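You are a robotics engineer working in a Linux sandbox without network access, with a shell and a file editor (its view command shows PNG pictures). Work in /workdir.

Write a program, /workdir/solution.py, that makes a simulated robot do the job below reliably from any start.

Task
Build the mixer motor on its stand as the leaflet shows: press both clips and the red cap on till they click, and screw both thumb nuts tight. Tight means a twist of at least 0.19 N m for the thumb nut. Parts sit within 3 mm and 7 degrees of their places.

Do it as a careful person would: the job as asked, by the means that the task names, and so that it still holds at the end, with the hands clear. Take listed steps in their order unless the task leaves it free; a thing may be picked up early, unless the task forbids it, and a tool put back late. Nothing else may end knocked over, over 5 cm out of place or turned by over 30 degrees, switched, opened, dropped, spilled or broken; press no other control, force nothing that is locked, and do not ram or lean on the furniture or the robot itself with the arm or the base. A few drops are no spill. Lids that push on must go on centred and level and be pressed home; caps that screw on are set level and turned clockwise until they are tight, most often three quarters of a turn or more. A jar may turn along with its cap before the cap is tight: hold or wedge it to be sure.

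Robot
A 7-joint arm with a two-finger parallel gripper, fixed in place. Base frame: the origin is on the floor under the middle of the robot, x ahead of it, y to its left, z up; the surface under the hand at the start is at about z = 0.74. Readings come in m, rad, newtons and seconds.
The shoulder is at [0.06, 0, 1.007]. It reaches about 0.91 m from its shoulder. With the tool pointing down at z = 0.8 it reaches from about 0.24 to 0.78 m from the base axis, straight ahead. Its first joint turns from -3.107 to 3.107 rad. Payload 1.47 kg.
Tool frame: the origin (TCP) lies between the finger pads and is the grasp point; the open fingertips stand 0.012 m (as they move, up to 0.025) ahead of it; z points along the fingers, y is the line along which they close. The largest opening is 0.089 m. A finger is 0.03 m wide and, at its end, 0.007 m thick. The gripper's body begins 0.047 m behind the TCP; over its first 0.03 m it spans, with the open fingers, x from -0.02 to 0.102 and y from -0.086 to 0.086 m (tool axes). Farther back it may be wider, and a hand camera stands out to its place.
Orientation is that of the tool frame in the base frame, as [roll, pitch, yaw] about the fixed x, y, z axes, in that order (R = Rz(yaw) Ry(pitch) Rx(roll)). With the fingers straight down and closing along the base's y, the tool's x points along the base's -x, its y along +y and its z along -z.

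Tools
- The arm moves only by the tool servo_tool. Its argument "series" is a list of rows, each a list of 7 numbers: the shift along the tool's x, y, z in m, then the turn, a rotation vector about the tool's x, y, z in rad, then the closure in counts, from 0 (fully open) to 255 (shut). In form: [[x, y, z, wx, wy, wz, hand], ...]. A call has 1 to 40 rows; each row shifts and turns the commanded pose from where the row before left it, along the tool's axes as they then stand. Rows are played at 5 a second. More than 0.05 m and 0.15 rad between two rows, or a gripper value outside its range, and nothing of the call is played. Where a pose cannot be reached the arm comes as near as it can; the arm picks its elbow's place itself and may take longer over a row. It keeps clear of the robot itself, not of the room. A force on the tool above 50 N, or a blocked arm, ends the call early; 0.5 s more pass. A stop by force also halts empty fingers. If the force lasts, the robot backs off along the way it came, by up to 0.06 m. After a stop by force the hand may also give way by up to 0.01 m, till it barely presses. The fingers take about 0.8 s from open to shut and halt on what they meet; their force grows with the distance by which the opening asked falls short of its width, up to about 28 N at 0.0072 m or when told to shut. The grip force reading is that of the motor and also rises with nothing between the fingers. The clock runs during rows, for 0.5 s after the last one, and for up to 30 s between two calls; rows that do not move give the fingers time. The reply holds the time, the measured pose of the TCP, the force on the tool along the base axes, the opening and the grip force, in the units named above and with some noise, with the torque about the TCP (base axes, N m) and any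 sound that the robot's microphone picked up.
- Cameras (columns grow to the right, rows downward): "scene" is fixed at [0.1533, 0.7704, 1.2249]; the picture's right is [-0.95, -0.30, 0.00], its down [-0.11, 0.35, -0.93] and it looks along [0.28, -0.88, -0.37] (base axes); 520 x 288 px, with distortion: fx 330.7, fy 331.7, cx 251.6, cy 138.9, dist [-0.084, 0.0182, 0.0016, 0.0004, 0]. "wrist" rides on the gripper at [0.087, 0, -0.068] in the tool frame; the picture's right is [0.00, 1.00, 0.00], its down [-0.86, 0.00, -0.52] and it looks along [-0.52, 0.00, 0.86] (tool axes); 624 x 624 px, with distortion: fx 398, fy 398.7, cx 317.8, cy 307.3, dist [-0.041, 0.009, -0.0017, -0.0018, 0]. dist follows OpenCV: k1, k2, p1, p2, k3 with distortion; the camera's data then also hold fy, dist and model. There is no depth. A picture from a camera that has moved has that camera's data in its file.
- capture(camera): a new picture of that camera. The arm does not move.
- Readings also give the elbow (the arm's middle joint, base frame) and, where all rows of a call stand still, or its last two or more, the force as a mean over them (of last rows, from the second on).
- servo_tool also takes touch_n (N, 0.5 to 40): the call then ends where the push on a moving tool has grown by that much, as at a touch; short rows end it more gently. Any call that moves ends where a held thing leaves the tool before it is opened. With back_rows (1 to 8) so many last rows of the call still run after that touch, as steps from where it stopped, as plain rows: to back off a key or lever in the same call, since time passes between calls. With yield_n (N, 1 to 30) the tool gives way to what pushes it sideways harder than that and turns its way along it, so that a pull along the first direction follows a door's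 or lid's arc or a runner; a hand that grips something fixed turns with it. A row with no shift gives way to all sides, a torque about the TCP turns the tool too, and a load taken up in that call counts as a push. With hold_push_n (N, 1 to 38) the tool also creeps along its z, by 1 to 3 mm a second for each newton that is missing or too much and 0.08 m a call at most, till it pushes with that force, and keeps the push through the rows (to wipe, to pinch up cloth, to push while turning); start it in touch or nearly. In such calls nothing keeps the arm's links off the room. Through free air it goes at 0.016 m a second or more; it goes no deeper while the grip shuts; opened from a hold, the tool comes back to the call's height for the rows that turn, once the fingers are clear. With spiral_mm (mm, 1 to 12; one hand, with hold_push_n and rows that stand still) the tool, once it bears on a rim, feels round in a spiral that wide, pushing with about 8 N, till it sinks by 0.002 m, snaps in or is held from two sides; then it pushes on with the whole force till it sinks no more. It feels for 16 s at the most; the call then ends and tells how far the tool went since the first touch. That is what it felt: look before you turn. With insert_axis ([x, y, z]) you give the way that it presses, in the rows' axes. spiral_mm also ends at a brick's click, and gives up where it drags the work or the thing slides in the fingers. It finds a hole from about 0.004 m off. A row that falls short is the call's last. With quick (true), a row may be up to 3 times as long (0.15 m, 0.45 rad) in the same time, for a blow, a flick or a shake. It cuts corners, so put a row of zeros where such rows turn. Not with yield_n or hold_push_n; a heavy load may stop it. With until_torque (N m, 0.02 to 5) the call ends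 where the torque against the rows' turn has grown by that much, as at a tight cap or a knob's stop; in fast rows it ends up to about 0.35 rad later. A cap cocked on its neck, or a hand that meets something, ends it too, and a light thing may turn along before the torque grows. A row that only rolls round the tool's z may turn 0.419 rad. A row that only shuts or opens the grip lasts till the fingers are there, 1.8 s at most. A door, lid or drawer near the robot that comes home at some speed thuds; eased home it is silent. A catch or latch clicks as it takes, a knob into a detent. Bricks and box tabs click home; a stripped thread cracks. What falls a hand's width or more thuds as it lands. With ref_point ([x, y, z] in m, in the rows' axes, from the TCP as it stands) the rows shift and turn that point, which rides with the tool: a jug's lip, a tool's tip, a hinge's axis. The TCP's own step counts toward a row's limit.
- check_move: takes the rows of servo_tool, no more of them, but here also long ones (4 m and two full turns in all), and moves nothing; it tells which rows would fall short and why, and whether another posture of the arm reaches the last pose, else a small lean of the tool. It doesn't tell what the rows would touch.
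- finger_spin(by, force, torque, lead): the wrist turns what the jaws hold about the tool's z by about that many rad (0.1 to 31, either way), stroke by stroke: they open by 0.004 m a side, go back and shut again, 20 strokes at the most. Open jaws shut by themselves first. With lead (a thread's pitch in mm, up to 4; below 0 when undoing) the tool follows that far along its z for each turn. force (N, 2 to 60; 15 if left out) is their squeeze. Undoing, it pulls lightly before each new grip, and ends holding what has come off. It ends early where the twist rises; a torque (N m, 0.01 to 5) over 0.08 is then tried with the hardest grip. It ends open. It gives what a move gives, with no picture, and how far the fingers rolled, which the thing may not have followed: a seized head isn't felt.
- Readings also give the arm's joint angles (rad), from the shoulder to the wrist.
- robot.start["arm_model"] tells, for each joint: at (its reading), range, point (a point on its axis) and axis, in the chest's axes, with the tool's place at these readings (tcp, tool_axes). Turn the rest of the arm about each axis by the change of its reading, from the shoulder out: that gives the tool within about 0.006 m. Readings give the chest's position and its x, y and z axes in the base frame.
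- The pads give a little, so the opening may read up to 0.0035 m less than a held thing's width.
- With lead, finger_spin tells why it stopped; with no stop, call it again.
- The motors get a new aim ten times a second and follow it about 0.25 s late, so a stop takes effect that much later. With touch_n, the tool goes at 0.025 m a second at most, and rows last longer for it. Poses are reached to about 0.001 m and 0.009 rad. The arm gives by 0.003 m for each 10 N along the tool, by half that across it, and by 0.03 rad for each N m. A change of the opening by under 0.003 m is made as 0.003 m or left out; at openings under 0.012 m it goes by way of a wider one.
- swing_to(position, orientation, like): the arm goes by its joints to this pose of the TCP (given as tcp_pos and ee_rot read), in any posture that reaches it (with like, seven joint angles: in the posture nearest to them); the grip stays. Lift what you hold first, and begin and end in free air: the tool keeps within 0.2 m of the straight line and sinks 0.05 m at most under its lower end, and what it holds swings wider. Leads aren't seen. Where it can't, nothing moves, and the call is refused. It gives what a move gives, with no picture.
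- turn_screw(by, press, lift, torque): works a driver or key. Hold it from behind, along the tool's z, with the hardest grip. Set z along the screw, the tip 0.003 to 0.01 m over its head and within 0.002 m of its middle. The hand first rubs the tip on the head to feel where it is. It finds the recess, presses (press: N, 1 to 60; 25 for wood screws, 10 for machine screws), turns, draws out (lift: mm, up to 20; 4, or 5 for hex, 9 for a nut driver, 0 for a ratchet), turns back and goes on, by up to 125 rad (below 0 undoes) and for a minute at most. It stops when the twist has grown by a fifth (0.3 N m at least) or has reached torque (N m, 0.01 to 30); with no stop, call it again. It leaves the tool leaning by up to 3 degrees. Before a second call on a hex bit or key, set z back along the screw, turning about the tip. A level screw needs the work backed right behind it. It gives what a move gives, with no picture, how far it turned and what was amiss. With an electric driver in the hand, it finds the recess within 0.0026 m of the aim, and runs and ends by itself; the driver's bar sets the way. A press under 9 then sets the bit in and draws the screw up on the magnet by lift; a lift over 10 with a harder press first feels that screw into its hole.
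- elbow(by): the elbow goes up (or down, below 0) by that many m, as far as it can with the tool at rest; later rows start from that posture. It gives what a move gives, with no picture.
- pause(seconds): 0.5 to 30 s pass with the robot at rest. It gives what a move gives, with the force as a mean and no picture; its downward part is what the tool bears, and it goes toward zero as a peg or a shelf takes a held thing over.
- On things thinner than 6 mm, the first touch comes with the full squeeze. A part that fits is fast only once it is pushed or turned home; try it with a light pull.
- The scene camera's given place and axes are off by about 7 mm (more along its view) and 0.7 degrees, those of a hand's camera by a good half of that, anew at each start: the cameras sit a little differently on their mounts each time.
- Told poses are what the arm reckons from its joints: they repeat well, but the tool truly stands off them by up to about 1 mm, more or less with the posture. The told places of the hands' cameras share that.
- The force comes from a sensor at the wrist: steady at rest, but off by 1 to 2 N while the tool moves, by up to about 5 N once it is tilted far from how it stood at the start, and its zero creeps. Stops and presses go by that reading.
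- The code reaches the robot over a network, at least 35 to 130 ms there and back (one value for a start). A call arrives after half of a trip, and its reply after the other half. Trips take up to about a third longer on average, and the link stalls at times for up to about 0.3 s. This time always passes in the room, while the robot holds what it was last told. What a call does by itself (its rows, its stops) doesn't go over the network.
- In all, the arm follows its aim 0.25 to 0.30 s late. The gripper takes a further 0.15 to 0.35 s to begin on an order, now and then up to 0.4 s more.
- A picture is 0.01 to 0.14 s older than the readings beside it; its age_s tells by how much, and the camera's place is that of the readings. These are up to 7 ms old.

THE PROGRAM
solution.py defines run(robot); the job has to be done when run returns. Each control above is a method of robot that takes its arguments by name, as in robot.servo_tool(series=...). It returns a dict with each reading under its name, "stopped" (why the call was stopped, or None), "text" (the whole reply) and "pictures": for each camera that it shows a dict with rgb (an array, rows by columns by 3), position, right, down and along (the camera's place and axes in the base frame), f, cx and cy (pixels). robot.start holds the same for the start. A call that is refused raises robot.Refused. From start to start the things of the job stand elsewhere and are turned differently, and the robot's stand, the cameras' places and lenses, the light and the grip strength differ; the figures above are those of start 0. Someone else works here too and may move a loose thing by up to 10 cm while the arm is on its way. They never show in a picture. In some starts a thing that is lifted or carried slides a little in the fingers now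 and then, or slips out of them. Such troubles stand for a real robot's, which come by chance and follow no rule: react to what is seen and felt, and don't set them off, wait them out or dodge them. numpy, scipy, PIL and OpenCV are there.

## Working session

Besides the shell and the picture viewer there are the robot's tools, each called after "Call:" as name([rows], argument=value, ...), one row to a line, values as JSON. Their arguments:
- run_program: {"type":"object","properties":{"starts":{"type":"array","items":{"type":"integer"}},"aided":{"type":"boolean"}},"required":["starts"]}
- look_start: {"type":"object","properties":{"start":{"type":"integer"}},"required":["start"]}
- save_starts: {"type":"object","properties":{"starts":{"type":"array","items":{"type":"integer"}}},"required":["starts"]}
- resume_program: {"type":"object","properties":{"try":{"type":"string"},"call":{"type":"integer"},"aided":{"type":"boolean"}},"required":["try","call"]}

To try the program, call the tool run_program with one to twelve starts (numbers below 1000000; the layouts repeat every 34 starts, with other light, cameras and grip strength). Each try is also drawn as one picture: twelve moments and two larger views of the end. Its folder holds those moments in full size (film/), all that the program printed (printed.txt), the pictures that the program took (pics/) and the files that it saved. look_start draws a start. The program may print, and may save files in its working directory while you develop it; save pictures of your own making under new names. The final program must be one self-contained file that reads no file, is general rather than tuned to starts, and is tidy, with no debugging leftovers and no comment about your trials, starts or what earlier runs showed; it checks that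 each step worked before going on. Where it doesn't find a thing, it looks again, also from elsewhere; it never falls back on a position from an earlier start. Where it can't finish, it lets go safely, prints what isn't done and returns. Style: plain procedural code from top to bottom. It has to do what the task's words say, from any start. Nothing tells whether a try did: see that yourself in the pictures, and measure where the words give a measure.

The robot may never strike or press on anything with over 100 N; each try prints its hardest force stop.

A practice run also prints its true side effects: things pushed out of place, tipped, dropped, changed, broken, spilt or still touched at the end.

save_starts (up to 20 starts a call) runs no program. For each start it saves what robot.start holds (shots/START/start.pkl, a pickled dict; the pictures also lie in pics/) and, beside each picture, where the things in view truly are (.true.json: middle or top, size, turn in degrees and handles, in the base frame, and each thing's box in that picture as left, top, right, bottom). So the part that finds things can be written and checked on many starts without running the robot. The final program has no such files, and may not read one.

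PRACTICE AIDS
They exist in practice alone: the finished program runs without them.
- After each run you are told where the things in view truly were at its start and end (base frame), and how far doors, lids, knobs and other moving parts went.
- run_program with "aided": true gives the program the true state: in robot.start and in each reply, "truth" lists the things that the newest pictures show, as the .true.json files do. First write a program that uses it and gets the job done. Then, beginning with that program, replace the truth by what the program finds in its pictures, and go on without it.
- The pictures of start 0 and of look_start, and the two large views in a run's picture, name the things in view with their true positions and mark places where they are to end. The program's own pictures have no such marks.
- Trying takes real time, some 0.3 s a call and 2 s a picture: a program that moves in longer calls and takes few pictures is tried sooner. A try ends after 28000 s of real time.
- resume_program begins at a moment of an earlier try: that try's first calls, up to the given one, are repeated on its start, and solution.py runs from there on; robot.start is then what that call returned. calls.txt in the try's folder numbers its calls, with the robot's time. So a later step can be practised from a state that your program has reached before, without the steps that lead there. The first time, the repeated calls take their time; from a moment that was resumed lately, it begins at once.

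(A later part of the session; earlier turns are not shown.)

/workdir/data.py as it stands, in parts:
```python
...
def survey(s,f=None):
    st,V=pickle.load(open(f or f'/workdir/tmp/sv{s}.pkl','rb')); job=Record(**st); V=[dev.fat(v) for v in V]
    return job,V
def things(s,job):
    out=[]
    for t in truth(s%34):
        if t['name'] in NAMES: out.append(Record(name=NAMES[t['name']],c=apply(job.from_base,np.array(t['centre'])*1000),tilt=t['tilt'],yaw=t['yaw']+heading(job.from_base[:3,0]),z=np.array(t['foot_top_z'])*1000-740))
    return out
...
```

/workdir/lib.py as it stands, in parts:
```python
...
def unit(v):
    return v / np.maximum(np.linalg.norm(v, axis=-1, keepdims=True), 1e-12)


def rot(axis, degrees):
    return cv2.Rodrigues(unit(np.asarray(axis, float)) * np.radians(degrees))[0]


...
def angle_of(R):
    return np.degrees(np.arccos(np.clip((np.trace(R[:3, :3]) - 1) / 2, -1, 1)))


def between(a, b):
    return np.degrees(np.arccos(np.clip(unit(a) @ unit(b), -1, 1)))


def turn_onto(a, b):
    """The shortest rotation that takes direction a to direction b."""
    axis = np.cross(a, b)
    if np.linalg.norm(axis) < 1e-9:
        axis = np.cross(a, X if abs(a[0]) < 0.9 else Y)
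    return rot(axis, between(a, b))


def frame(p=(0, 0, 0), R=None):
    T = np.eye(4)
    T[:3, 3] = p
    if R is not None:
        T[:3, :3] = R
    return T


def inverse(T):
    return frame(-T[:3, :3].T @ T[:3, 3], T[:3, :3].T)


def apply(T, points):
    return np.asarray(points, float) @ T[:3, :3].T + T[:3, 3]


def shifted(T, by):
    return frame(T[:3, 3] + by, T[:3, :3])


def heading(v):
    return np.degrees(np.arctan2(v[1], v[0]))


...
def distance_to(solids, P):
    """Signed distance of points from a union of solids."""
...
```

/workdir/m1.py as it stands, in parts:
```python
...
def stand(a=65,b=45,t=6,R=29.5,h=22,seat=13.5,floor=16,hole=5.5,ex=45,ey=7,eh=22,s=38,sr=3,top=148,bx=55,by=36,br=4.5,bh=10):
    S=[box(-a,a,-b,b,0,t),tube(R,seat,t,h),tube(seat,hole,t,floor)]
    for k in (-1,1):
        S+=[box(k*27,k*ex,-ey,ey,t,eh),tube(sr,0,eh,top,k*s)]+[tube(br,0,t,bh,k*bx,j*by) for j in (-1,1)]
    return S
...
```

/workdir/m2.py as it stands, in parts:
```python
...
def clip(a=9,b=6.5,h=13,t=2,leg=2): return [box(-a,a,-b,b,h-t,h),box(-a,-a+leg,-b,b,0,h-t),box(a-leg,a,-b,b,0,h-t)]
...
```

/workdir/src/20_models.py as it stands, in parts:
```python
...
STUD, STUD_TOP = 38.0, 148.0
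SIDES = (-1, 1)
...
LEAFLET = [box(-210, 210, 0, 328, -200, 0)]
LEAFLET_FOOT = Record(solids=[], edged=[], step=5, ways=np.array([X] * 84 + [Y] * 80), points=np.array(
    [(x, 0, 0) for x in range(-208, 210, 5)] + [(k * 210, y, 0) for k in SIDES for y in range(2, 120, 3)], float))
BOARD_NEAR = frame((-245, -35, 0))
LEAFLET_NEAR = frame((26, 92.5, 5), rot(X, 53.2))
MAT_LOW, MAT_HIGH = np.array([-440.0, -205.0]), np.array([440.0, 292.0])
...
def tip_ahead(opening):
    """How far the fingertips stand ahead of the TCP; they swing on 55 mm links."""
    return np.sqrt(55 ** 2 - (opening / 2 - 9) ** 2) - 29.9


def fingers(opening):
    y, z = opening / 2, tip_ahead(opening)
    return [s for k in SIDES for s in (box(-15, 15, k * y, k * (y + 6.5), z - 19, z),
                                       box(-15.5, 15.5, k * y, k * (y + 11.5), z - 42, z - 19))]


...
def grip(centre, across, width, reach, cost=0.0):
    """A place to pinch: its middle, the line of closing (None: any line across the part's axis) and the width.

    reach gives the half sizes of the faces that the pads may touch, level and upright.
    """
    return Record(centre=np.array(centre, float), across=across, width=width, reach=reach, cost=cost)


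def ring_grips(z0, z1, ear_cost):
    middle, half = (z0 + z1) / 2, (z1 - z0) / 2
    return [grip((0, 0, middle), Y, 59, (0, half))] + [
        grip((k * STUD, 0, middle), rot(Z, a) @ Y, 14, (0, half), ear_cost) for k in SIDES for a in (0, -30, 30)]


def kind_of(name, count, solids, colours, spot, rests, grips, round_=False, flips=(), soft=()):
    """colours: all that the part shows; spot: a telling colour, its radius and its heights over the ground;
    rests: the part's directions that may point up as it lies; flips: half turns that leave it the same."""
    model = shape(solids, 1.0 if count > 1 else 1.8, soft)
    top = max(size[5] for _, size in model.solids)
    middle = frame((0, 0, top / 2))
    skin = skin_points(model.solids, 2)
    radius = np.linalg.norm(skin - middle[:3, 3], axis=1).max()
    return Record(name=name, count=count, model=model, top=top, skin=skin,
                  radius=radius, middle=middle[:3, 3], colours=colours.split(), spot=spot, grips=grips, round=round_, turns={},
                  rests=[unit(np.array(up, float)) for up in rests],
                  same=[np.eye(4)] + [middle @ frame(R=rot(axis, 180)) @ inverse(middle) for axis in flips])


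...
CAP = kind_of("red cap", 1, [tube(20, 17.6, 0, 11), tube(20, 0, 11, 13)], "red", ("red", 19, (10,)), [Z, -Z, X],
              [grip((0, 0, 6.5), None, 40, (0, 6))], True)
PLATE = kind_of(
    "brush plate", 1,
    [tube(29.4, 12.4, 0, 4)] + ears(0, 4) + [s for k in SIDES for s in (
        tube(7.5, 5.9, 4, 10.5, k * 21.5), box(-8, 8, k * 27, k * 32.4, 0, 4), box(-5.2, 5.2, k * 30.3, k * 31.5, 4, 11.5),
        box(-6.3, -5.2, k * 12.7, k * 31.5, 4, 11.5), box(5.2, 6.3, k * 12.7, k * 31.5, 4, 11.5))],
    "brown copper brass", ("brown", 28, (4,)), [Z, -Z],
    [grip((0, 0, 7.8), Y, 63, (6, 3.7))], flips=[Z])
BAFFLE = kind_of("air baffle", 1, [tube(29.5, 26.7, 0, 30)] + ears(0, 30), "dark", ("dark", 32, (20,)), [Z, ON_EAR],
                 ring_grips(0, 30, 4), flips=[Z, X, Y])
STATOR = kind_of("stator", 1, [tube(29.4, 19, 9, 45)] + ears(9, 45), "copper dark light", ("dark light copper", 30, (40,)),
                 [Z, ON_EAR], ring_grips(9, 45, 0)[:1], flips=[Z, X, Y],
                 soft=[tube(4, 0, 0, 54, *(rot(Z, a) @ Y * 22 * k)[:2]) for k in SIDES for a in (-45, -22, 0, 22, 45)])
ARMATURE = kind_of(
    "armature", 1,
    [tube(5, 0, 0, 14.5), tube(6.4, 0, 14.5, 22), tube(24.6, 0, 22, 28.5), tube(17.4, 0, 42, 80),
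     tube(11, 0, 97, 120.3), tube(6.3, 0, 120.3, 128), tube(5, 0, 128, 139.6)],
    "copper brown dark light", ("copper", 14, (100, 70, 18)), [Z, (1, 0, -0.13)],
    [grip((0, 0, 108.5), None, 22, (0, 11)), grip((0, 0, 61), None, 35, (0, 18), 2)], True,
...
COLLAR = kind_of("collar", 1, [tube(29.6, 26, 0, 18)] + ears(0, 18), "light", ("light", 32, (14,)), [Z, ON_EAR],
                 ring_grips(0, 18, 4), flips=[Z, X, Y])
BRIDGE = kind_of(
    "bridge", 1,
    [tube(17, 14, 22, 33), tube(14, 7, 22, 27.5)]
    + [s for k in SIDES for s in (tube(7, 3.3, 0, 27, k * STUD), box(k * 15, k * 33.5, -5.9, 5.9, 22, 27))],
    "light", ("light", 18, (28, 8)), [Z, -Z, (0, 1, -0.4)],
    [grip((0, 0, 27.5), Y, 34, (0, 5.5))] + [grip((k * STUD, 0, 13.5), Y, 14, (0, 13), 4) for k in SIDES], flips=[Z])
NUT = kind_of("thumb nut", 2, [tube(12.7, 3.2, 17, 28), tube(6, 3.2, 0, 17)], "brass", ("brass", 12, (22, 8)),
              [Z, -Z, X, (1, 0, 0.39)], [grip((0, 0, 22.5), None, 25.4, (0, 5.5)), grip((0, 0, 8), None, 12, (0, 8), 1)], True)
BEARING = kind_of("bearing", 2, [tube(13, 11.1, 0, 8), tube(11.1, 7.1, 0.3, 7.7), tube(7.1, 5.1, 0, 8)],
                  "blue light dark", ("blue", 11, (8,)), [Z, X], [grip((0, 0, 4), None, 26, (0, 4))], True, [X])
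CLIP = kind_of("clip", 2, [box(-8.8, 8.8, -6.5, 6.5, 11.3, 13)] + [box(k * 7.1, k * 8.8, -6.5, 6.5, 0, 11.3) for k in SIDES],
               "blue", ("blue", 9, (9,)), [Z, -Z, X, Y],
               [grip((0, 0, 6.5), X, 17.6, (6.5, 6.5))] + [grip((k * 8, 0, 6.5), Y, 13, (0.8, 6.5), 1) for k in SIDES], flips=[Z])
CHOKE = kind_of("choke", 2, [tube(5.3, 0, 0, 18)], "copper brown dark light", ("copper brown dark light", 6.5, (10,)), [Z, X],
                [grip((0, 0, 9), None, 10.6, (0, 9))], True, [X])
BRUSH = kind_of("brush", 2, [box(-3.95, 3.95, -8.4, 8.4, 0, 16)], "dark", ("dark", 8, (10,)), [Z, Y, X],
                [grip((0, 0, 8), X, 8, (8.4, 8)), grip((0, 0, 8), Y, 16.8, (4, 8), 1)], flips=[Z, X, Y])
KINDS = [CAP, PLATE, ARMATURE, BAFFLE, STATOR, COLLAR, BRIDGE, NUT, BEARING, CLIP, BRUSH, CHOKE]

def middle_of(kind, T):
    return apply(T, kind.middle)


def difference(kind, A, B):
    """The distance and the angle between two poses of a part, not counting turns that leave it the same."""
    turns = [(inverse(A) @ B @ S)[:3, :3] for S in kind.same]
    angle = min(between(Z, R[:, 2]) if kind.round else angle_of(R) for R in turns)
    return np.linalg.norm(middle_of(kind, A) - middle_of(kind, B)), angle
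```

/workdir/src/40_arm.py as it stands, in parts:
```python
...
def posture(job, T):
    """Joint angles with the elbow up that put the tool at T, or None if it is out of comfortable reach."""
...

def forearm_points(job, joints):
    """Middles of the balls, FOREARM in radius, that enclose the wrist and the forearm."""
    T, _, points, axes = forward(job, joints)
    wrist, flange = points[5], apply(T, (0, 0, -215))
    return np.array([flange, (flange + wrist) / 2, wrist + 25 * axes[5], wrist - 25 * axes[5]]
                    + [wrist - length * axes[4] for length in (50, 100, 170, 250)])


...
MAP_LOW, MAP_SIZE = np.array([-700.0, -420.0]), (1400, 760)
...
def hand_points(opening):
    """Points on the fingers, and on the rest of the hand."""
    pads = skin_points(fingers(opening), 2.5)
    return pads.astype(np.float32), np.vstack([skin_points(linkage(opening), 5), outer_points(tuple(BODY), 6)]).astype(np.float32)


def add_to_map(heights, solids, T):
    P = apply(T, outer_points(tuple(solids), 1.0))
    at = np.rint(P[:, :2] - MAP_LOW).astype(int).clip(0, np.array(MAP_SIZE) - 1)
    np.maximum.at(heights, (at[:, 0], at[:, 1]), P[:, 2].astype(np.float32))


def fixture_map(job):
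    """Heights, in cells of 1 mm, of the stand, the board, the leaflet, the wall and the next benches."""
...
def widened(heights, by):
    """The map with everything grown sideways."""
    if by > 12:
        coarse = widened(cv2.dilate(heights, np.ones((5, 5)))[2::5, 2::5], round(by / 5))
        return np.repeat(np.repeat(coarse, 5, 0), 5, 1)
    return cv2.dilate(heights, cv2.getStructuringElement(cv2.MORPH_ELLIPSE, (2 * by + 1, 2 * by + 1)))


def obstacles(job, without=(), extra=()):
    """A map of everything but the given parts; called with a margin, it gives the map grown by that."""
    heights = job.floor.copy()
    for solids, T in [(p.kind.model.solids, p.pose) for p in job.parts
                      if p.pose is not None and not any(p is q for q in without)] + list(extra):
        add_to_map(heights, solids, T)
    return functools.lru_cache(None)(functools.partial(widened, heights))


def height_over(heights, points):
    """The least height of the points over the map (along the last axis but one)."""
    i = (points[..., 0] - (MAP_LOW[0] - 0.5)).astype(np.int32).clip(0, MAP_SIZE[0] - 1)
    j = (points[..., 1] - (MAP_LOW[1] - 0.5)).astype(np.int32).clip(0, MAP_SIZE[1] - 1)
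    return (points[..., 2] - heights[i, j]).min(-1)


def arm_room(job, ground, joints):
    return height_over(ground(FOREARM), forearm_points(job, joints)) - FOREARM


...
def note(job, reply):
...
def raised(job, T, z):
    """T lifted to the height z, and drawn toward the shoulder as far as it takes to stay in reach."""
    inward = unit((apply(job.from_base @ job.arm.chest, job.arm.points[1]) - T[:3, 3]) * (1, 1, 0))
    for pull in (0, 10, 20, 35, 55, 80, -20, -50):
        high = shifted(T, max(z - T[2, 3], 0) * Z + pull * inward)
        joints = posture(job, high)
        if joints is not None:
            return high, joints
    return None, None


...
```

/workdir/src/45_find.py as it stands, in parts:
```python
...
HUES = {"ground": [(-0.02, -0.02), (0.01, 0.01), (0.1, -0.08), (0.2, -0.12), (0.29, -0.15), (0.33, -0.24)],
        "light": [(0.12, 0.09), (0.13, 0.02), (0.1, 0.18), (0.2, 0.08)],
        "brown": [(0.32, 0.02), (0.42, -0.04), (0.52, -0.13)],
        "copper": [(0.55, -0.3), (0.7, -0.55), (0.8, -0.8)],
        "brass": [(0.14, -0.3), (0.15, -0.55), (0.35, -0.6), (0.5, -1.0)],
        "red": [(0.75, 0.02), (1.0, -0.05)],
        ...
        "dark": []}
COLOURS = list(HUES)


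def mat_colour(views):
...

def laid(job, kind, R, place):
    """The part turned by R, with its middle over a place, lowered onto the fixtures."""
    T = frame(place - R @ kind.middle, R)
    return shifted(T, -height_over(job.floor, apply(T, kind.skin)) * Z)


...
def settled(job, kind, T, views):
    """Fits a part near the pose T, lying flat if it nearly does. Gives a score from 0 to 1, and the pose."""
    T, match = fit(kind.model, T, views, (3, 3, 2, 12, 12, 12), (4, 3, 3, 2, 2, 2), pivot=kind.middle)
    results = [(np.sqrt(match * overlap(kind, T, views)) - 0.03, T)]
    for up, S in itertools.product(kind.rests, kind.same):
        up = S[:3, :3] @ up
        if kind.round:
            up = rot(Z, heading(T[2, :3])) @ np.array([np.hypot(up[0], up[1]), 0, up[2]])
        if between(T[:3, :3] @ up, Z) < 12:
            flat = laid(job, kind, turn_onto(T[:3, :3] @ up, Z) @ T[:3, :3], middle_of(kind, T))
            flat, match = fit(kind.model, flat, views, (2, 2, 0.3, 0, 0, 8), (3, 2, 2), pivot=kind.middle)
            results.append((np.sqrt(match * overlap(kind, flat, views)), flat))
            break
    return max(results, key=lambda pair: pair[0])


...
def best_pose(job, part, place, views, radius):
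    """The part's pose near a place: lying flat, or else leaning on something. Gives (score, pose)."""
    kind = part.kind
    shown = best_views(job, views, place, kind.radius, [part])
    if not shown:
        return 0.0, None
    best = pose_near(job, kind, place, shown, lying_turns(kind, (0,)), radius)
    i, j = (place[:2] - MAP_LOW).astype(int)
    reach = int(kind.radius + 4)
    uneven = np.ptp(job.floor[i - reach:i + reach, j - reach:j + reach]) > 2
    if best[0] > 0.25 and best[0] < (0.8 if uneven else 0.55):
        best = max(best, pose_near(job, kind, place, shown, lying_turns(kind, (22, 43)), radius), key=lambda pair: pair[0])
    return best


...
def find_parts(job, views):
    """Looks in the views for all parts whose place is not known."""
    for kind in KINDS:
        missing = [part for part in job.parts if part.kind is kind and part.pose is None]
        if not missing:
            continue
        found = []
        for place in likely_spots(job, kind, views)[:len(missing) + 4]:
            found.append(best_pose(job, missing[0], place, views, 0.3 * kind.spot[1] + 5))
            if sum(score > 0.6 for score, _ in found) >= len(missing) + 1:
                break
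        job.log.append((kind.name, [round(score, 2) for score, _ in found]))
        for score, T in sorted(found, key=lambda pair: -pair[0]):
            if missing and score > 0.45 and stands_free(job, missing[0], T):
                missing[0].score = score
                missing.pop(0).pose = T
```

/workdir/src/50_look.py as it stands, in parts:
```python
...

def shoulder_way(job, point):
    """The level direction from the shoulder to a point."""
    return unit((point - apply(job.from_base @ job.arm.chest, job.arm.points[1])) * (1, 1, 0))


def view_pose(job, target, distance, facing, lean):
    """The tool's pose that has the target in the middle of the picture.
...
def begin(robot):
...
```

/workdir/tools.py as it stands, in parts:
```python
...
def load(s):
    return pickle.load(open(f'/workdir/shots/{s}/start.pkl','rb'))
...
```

```bash
cd /workdir
python3 - <<'E'
s=open('src/20_models.py').read()
a=s.index('LEAFLET_FOOT'); b=s.index('BOARD_NEAR')
s=s[:a]+'''LEAFLET_FOOT = Record(solids=[], edged=[], step=5, ways=np.array(([X] * 50 + [Y] * 60) * 2), points=np.array(
    [p for margin in (0, 7.5) for p in [(x, margin, 0) for x in range(-196, 200, 8)]
     + [(k * (210 - margin), y, 0) for k in SIDES for y in range(10, 130, 4)]], float))
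'''+s[b:]
s=s.replace("frame((26, 92.5, 5)","frame((19, 92.5, 5)")
s=s.replace('''    return [grip((0, 0, middle), Y, 59, (0, half))] + [
        grip((k * STUD, 0, middle), rot(Z, a) @ Y, 14, (0, half), ear_cost) for k in SIDES for a in (0, -30, 30)]''',
'''    return [grip((0, 0, middle), rot(Z, a) @ Y, 59, (0, half), abs(a) / 20) for a in (0, -20, 20, -38, 38)] + [
        grip((k * STUD, 0, middle), rot(Z, a) @ Y, 14, (0, half), ear_cost) for k in SIDES for a in (0, -30, 30)]''')
s=s.replace("ring_grips(9, 45, 0)[:1]","ring_grips(9, 45, 0)[:5]")
s=s.replace("[grip((0, 0, 7.8), Y, 63, (6, 3.7))], flips=[Z])","""[grip((0, 0, 7.8), Y, 63, (6, 3.7))] + [grip((0, k * 22, 7.8), X, 12.6, (9, 3.7), 2) for k in SIDES]
    + [grip((k * 21.5, 0, 7.2), rot(Z, a) @ Y, 15, (0, 3.2), 2) for k in SIDES for a in (0, -30, 30)], flips=[Z])""")
s=s.replace("[grip((0, 0, 27.5), Y, 34, (0, 5.5))] + [grip((k * STUD, 0, 13.5), Y, 14, (0, 13), 4) for k in SIDES], flips=[Z])",
"""[grip((0, 0, 27.5), rot(Z, a) @ Y, 34, (0, 5.5), abs(a) / 20) for a in (0, -22, 22, -45, 45)]
    + [grip((k * STUD, 0, 13.5), rot(Z, a) @ Y, 14, (0, 13), 5) for k in SIDES for a in (0, -30, 30, -60, 60)], flips=[Z])""")
s=s.replace("radius=radius, middle=middle[:3, 3],","radius=radius, middle=middle[:3, 3], anchor=Z * (top / 2 if top < 100 else 100),")
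open('src/20_models.py','w').write(s)
s=open('src/45_find.py').read()
s=s.replace('''def laid(job, kind, R, place):
    """The part turned by R, with its middle over a place, lowered onto the fixtures."""
    T = frame(place - R @ kind.middle, R)''','''def laid(job, kind, R, place):
    """The part turned by R, with its anchor over a place, lowered onto the fixtures."""
    T = frame(place - R @ kind.anchor, R)''')
s=s.replace("@ T[:3, :3], middle_of(kind, T))","@ T[:3, :3], apply(T, kind.anchor))")
s=s.replace("sum(score > 0.6 for score, _ in found) >= len(missing) + 1","sum(score > SURE for score, _ in found) >= len(missing)")
s=s.replace("COLOURS = list(HUES)\n","COLOURS = list(HUES)\nSURE, LIKELY = 0.54, 0.42\n").replace("score > 0.45 and","score > LIKELY and").replace("(0.8 if uneven else 0.55)","(0.8 if uneven else SURE)").replace("best[0] > 0.25 and","(best[0] > 0.25 or kind is ARMATURE) and")
open('src/45_find.py','w').write(s)
s=open('src/40_arm.py').read()
a=s.index('def obstacles'); b=s.index('def height_over')
s=s[:a]+'''def obstacles(job, without=(), extra=(), over=None):
    """A map of everything but the given parts, or another map with more on it.

    Called with a margin, the result gives the heights grown sideways by that.
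    """
    heights = (over(0) if over else job.floor).copy()
    loose = [p for p in job.parts if not over and p.pose is not None and not any(p is q for q in without)]
    for solids, T in [(p.kind.model.solids, p.pose) for p in loose] + list(extra):
        add_to_map(heights, solids, T)
    return functools.lru_cache(None)(functools.partial(widened, heights))


'''+s[b:]
open('src/40_arm.py','w').write(s)
E
cat > src/60_plan.py <<'E'
# ---------------------------------------------------------------- planning how to take a part and set it down

LEANS = (0, 10, -10, 20, -20, 25, -25, 30, -30, 35, -35, 40, -40, 45, 50, 55, 60)
# Where the middle of a grip may lie on the pad, counted from the middle of the fingertip.
PAD_PLACES = np.array([(x, 0, -depth) for x in range(-15, 16, 3)
                       for depth in (-11, -8, -6, -4, -2.5, -1, 0.5, 2, 3.3, 4.6, 6, 8, 10, 13, 16)], np.float32)
TIP_ROOM = 0.6


def site(job, part, T, fall=0.0, ground=None):
    """A place where a part lies or is to lie. fall is how far above it the part may be let go."""
    bare = ground or obstacles(job, [part])
    return Record(pose=T, fall=fall, bare=bare, full=obstacles(job, extra=[(part.kind.model.solids, T)], over=bare),
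                  rooms={}, postures={}, picks=None)


def lean_of(R):
    return between(R[:3, 2], -Z)


def room_at(where, R, centre, width, gap):
    """For each place on the pad: the hand's height over all that is below it, and whether it is a close thing."""
    key = (R * 200).round().astype(int).tobytes(), centre.round().astype(int).tobytes(), width, gap
    if key not in where.rooms:
        origins = (centre - (PAD_PLACES + tip_ahead(width) * Z) @ R.T).astype(np.float32)
        shut, (opened, rest) = hand_points(round(width))[0], hand_points(round(width + 2 * gap))

        def least(points, ground, margin):
            P = points @ R.T.astype(np.float32)
            P = P[height_over(ground(30), (P + origins.mean(0))[:, None]) < 30]
            return height_over(ground(margin), P + origins[:, None]) if len(P) else np.full(len(origins), 30.0)

        room = np.min([least(shut, where.bare, 1) - TIP_ROOM, least(opened, where.full, 1) - TIP_ROOM,
                       least(rest, where.full, 3) - 3], 0)
        ample = np.minimum(least(opened[::2], where.bare, 3), least(rest[::2], where.bare, 8) - 8)
        where.rooms[key] = origins, room, ample
    return where.rooms[key]


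def joints_at(job, where, T):
    """The arm's posture at T, if it can work there and straight above."""
    key = (T[:3, :3] * 200).round().astype(int).tobytes(), (T[:3, 3] / 15).round().astype(int).tobytes()
    if key not in where.postures:
        joints = posture(job, T)
        good = (joints is not None and abs(joints[5]) > 0.15 and arm_room(job, where.full, joints) > 0
                and posture(job, shifted(T, 70 * Z)) is not None)
        where.postures[key] = joints if good else None
    return where.postures[key]


def pinches(kind, T):
    """The ways to set the hand to a part at T with the line of closing level, the plainest first."""
    found = []
    for grip_ in kind.grips:
        lines = [grip_.across, -grip_.across] if grip_.across is not None else [
            rot(Z, a + (heading(T[2, :3]) if lean_of(T) < 178 else -heading(T[:3, 0]))) @ X for a in range(0, 360, 15)]
        for line in lines:
            y = T[:3, :3] @ line
            if abs(y[2]) < 0.2:
                z = unit(y * y[2] - Z)
                found += [Record(grip=grip_, line=line, R=np.c_[np.cross(y, z), y, z] @ rot(Y, lean), costs=None,
                                 cost=grip_.cost + (lean / 22) ** 2 + 8 * abs(y[2])) for lean in LEANS]
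    return sorted(found, key=lambda pinch: pinch.cost)


def pinch_costs(job, kind, start, pinch):
    """For each place on the pad, what speaks against taking the part so: infinite where it can't be done."""
    if pinch.costs is None:
        grip_, T = pinch.grip, start.pose
        to_tool, centre = pinch.R.T @ T[:3, :3], apply(T, grip_.centre)
        face = np.array([u * grip_.reach[0] * np.cross(Z, pinch.line) + v * grip_.reach[1] * Z
                         for u in np.linspace(-1, 1, 7) for v in np.linspace(-1, 1, 15)]) @ to_tool.T + PAD_PLACES[:, None]
        inward = np.minimum(14.5 - np.abs(face[..., 0]), -1.5 - face[..., 2])
        bite = inward.max(1)
        held_at = np.sum(face * (inward > 0)[..., None], 1) / np.maximum(np.sum(inward > 0, 1), 1)[:, None]
        lever = np.linalg.norm(np.cross(held_at - PAD_PLACES - (kind.middle - grip_.centre) @ to_tool.T, to_tool[:, 2]), axis=1)
        costs = np.where(bite > 1.4, 12 / np.clip(bite, 1, 12) + 0.04 * np.abs(PAD_PLACES[:, 0]) + 0.01 * lever, np.inf)
        skin = (kind.skin - grip_.centre) @ to_tool.T
        skin = skin[np.abs(skin[:, 1]) > grip_.width / 2 + 1.2]
        if len(skin):
            skin = skin[::len(skin) // 300 + 1] + (PAD_PLACES + tip_ahead(grip_.width) * Z)[:, None]
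            costs[distance_to(fingers(grip_.width), skin).min(1) < 1.5] = np.inf
        pinch.costs, pinch.gaps = np.full(len(costs), np.inf), np.zeros(len(costs))
        for gap, extra in ((6, 0), (3, 1.5)):
            pinch.origins, room, ample = room_at(start, pinch.R, centre, grip_.width, gap)
            now = np.where(room > 0, costs + extra + 3 * (ample < 0), np.inf)
            pinch.gaps[now < pinch.costs] = gap
            pinch.costs = np.minimum(pinch.costs, now)
        if pinch.costs.min() < np.inf and joints_at(job, start, frame(pinch.origins[pinch.costs.argmin()], pinch.R)) is None:
            pinch.costs[:] = np.inf
    return pinch.costs


def alike_poses(kind, T):
    """All poses in which a part counts as being at T."""
    spins = [frame(R=rot(Z, a)) for a in range(0, 360, 15)] if kind.round else [np.eye(4)]
    return [T @ S @ spin for S in kind.same for spin in spins]


def best_move(job, kind, start, goal, limit=30.0):
    """The best way to take a part at one site and set it down at another, or None."""
    start.picks = start.picks or pinches(kind, start.pose)
    ends, best = np.array(alike_poses(kind, goal.pose)), None
    for pinch in start.picks:
        if pinch.cost + 1 > limit:
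            break
        turn = angle_of(job.aim[:3, :3].T @ pinch.R) / 150
        turned = ends[:, :3, :3] @ start.pose[:3, :3].T @ pinch.R
        leans = np.degrees(np.arccos(np.clip(-turned[:, 2, 2], -1, 1)))
        plain = pinch.cost + turn + (leans / 22) ** 2 + (3 - np.einsum("nij,ij->n", turned, pinch.R)) / 6
        for i in np.argsort(plain):
            if leans[i] > 66 or abs(turned[i, 2, 1]) > 0.3 or plain[i] + 1 > limit:
                continue
            if plain[i] + pinch_costs(job, kind, start, pinch).min() > limit:
                break
            origins, room, ample = room_at(goal, turned[i], apply(ends[i], pinch.grip.centre), pinch.grip.width, 3)
            lift = np.maximum(-room, 0)
            costs = np.where(lift <= goal.fall, plain[i] + pinch.costs + 5 * lift / (goal.fall + 2) + 2 * (ample + lift < 0), np.inf)
            j = costs.argmin()
            if costs[j] < limit and joints_at(job, goal, frame(origins[j] + lift[j] * Z, turned[i])) is not None:
                limit = costs[j]
                best = Record(cost=costs[j], goal=goal, end=ends[i], pick=frame(pinch.origins[j], pinch.R), grip=pinch.grip,
                              gap=pinch.gaps[j], lift=lift[j], place=frame(origins[j] + lift[j] * Z, turned[i]),
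                              room=room_at(start, pinch.R, apply(start.pose, pinch.grip.centre), pinch.grip.width, pinch.gaps[j])[1][j])
    return best


def free_spots(job, part, ground, count=4):
    """Level places with room round them, within easy reach and away from the stand."""
    x, y = np.meshgrid(np.arange(MAT_LOW[0] + 50, MAT_HIGH[0] - 50, 8), np.arange(MAT_LOW[1] + 45, 120, 8))
    i, j = (x - MAP_LOW[0]).astype(int), (y - MAP_LOW[1]).astype(int)
    level, reach = job.floor[i, j], int(part.kind.radius + 8)
    flat = (ground(reach)[i, j] < level + 0.5) & (-widened(-job.floor, reach)[i, j] > level - 0.5) & (level < 10)
    shoulder = shoulder_place(job)
    worth = -np.abs(np.hypot(x - shoulder[0], y - shoulder[1]) - 500) / 100 - 3 * (np.hypot(x, y) < 140) - 0.5 * (level > 1)
    for margin, height in ((reach + 15, 10), (reach + 35, 10), (80, 20), (120, 40), (170, 60)):
        worth += ground(margin)[i, j] < height
    spots = []
    for place in np.dstack([x, y, level])[flat][np.argsort(-worth[flat])]:
        if len(spots) < count and all(np.linalg.norm(place - other) > 70 for other in spots):
            spots.append(place)
    return spots


def tilt_of(kind, T):
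    """How far a part at T is from standing as it does in the motor."""
    return min(between((T @ S)[:3, 2], Z) for S in kind.same)


def rest_sites(job, part, T, spots, ground, upright_only=False):
    """Places to set a part down on the way, those that leave it nearest to upright first."""
    kind = part.kind
    rests = sorted((turn_onto(up, Z) for up in kind.rests if kind is not ARMATURE), key=lambda R: tilt_of(kind, frame(R=R)))
    for R in rests[:1 if upright_only else None]:
        if tilt_of(kind, frame(R=R)) < tilt_of(kind, T) + 30:
            yaws = (0,) if kind.round and abs(R[2, 2]) > 0.99 else (0, 90, 180, 270, 45, 135, 225, 315)
            for spot in spots:
                poses = []
                for yaw in yaws:
                    pose = laid(job, kind, rot(Z, heading(shoulder_way(job, spot)) + yaw) @ R, spot)
                    if all(difference(kind, pose, other)[1] > 5 for other in poses):
                        poses.append(pose)
                        yield site(job, part, pose, 5.0, ground)


def next_move(job, part, seat):
    """Straight to the seat if that is easy; else to a resting place from which the way is open."""
    kind, ground = part.kind, obstacles(job, [part])
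    start = site(job, part, part.pose, ground=ground)
    goal = seat and site(job, part, seat.pose, seat.fall, ground)
    direct = goal and best_move(job, kind, start, goal)
    if direct and direct.cost < 17:
        return direct
    spots, fallback = free_spots(job, part, ground), None
    for rest in rest_sites(job, part, part.pose, spots, ground):
        move = best_move(job, kind, start, rest)
        if move and (not goal or best_move(job, kind, rest, goal, 17) or tilt_of(kind, rest.pose) > 5 and any(
                best_move(job, kind, rest, later) for later in rest_sites(job, part, rest.pose, spots[:2], ground, True))):
            return move if not direct or move.cost < direct.cost else direct
        if move and not fallback and tilt_of(kind, rest.pose) < tilt_of(kind, part.pose) - 30:
            fallback = move
    return direct or fallback


E
python3 - <<'E'
s=open('/workdir/src/50_look.py').read()
s=s.replace('''def shoulder_way(job, point):
    """The level direction from the shoulder to a point."""
    return unit((point - apply(job.from_base @ job.arm.chest, job.arm.points[1])) * (1, 1, 0))


''','')
s=s.replace("apply(job.from_base @ job.arm.chest, job.arm.points[1])","shoulder_place(job)")
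open('/workdir/src/50_look.py','w').write(s)
s=open('/workdir/src/40_arm.py').read()
s=s.replace("unit((apply(job.from_base @ job.arm.chest, job.arm.points[1]) - T[:3, 3]) * (1, 1, 0))","-shoulder_way(job, T[:3, 3])")
s=s.replace('''def forearm_points''','''def shoulder_place(job):
    return apply(job.from_base @ job.arm.chest, job.arm.points[1])


def shoulder_way(job, point):
    """The level direction from the shoulder to a point."""
    return unit((point - shoulder_place(job)) * (1, 1, 0))


def forearm_points''')
open('/workdir/src/40_arm.py','w').write(s)
s=open('/workdir/src/20_models.py').read()
s=s.replace('''

def middle_of''','''

def seat_for(kind, x, y, z, fall):
    """Where a part belongs; fall is how far above that it may be let go."""
    return Record(kind=kind, pose=frame((x, y, z)), fall=fall)


SEATS = ([seat_for(BEARING, 0, 0, 16, 4.5), seat_for(ARMATURE, 0, 0, 9.5, 1), seat_for(BAFFLE, 0, 0, 22, 48),
          seat_for(STATOR, 0, 0, 43, 16), seat_for(COLLAR, 0, 0, 88, 4), seat_for(PLATE, 0, 0, 106, 3)]
         + [seat_for(CHOKE, k * 21.5, 0, 110, 2) for k in SIDES] + [seat_for(BRUSH, 0, k * 21, 110, 2) for k in SIDES]
         + [seat_for(CLIP, 0, k * 22, 115, 2) for k in SIDES]
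         + [seat_for(BRIDGE, 0, 0, 110, 3), seat_for(BEARING, 0, 0, 137.5, 3), seat_for(CAP, 0, 0, 137, 2)]
         + [seat_for(NUT, k * STUD, 0, 137, 1) for k in SIDES])


def middle_of''')
open('/workdir/src/20_models.py','w').write(s)
E
./mk.sh
cat > offline.py <<'E'
from data import *
import time,sys,os
SH={'red cap':'cap','brush plate':'plate','air baffle':'baffle','thumb nut':'nut'}
def make(s):
    R=Record(start=load(s)); job=begin(R)
    if os.path.exists(f'tmp/found{s}.pkl'):
        j,_=survey(s); job.from_base=j.from_base; job.board,job.leaflet,poses=pickle.load(open(f'tmp/found{s}.pkl','rb'))
        job.floor=fixture_map(job); job.parts=[Record(kind=k,pose=None,fitted=False) for k in KINDS for _ in range(k.count)]
        for p,T in zip(job.parts,poses): p.pose=T
    else:
        T=pickle.load(open('tmp/ST.pkl','rb'))[s]; T=T.copy(); T[2,3]=740; job.from_base=inverse(T); job.parts=[]
        K={SH.get(k.name,k.name):k for k in KINDS}
        for t in things(s,job):
            k=K[t.name]; R=rot(Z,t.yaw)@rot(Y,t.tilt if t.tilt>=85 else 0)
            job.parts.append(Record(kind=k,pose=laid(job,k,R,t.c),fitted=False))
    note(job,R.start if hasattr(R,'start') else load(s)); job.aim=job.tool
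    return job
def one(s):
    job=make(s); out=f'{s}: '; t0=time.process_time()
    for seat in SEATS:
        P=[p for p in job.parts if p.kind is seat.kind and not p.fitted and p.pose is not None]
        if not P:
            job.parts.append(Record(kind=seat.kind,pose=seat.pose,fitted=True)); continue
        p=P[0]; txt=''
        for n in range(4):
            t1=time.process_time(); m=next_move(job,p,seat); dt=time.process_time()-t1
            if not m: txt+=f'FAIL at {middle_of(p.kind,p.pose).round()} tilt{tilt_of(p.kind,p.pose):.0f} {dt:.0f}s'; break
            done=m.goal.pose is seat.pose
            if V or not done or m.cost>10 or n: txt+=f'({m.cost:.0f} w{m.grip.width:.0f} L{lean_of(m.pick):.0f}>{lean_of(m.place):.0f} lift{m.lift:.0f}'+(f' t{tilt_of(p.kind,p.pose):.0f}>{tilt_of(p.kind,m.end):.0f}' if not done or tilt_of(p.kind,p.pose)>5 else '')+(f' {dt:.0f}s' if dt>3 else '')+')'
            p.pose=m.goal.pose; job.aim=m.place
            if done: break
        p.pose=seat.pose; p.fitted=True
        if txt: out+=f' {SH.get(p.kind.name,p.kind.name)}{txt}'
    return out+f' [{time.process_time()-t0:.0f}s]'
V='-v' in sys.argv
if __name__=='__main__':
    from multiprocessing import Pool
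    for o in Pool(2).imap(one,[int(a) for a in sys.argv[1:] if a!='-v'] or range(34)): print(o,flush=True)
E
export OMP_NUM_THREADS=1; time python3 t12.py 15 32 | sed 's/np.float64//g'; time python3 offline.py -v 0 2
```

```text
15 board [-245.  -35.] leaf [ 15. 103.] t=2+13 
   armature err [-0.  -0.6  3.3] tilt 42/44 [0.54]
   false bearing:0.42
32 board [-245.  -35.] leaf [29. 95.] t=2+17 
   armature err [-0.2 -0.  -0. ] tilt 0/0 [0.57]
   bridge err [ 0.  -0.7 -0.2] tilt 0/0 [0.56]
   false 
0:  bearingFAIL at [-405. -188.    4.] tilt0 103s armature(1 w22 L0>0 lift0) baffle(6 w59 L0>0 lift44 4s) stator(3 w59 L0>0 lift3) collar(1 w59 L0>0 lift0) plate(9 w13 L25>25 lift0 7s) choke(2 w11 L0>0 lift0) choke(2 w11 L1>1 lift0 4s) brush(3 w8 L2>1 lift0) brush(3 w8 L0>0 lift0) clip(1 w18 L0>0 lift0) clip(3 w13 L0>0 lift0 t90>90 5s)(14 w13 L60>30 lift1 t90>0)(2 w18 L0>0 lift0) bridge(1 w34 L0>0 lift0) bearing(7 w26 L0>0 lift3 10s) cap(2 w40 L10>7 lift0 t17>0) nut(1 w25 L0>0 lift0) nut(16 w12 L50>40 lift4 t180>90 30s)(11 w25 L45>45 lift0 t90>0) [170s]
2:  bearing(24 w26 L60>60 lift4 107s) armature(1 w22 L0>0 lift0) baffle(6 w59 L0>0 lift44 4s) stator(4 w59 L0>0 lift3) collar(1 w59 L0>0 lift0) plate(2 w63 L0>0 lift0) choke(7 w11 L25>25 lift0 10s) choke(2 w11 L0>0 lift0) brush(3 w8 L10>10 lift0) brush(6 w17 L25>25 lift0 t0>0 3s)(3 w8 L0>0 lift0) clip(2 w18 L0>0 lift0) clip(5 w18 L10>10 lift0) bridge(1 w34 L0>0 lift0) bearing(7 w26 L0>0 lift3 9s) nut(1 w25 L0>0 lift0) nut(1 w25 L0>0 lift0) [140s]
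real	0m20.260s
user	0m35.095s
sys	0m0.436s

real	2m53.105s
user	5m11.097s
sys	0m0.355s
```

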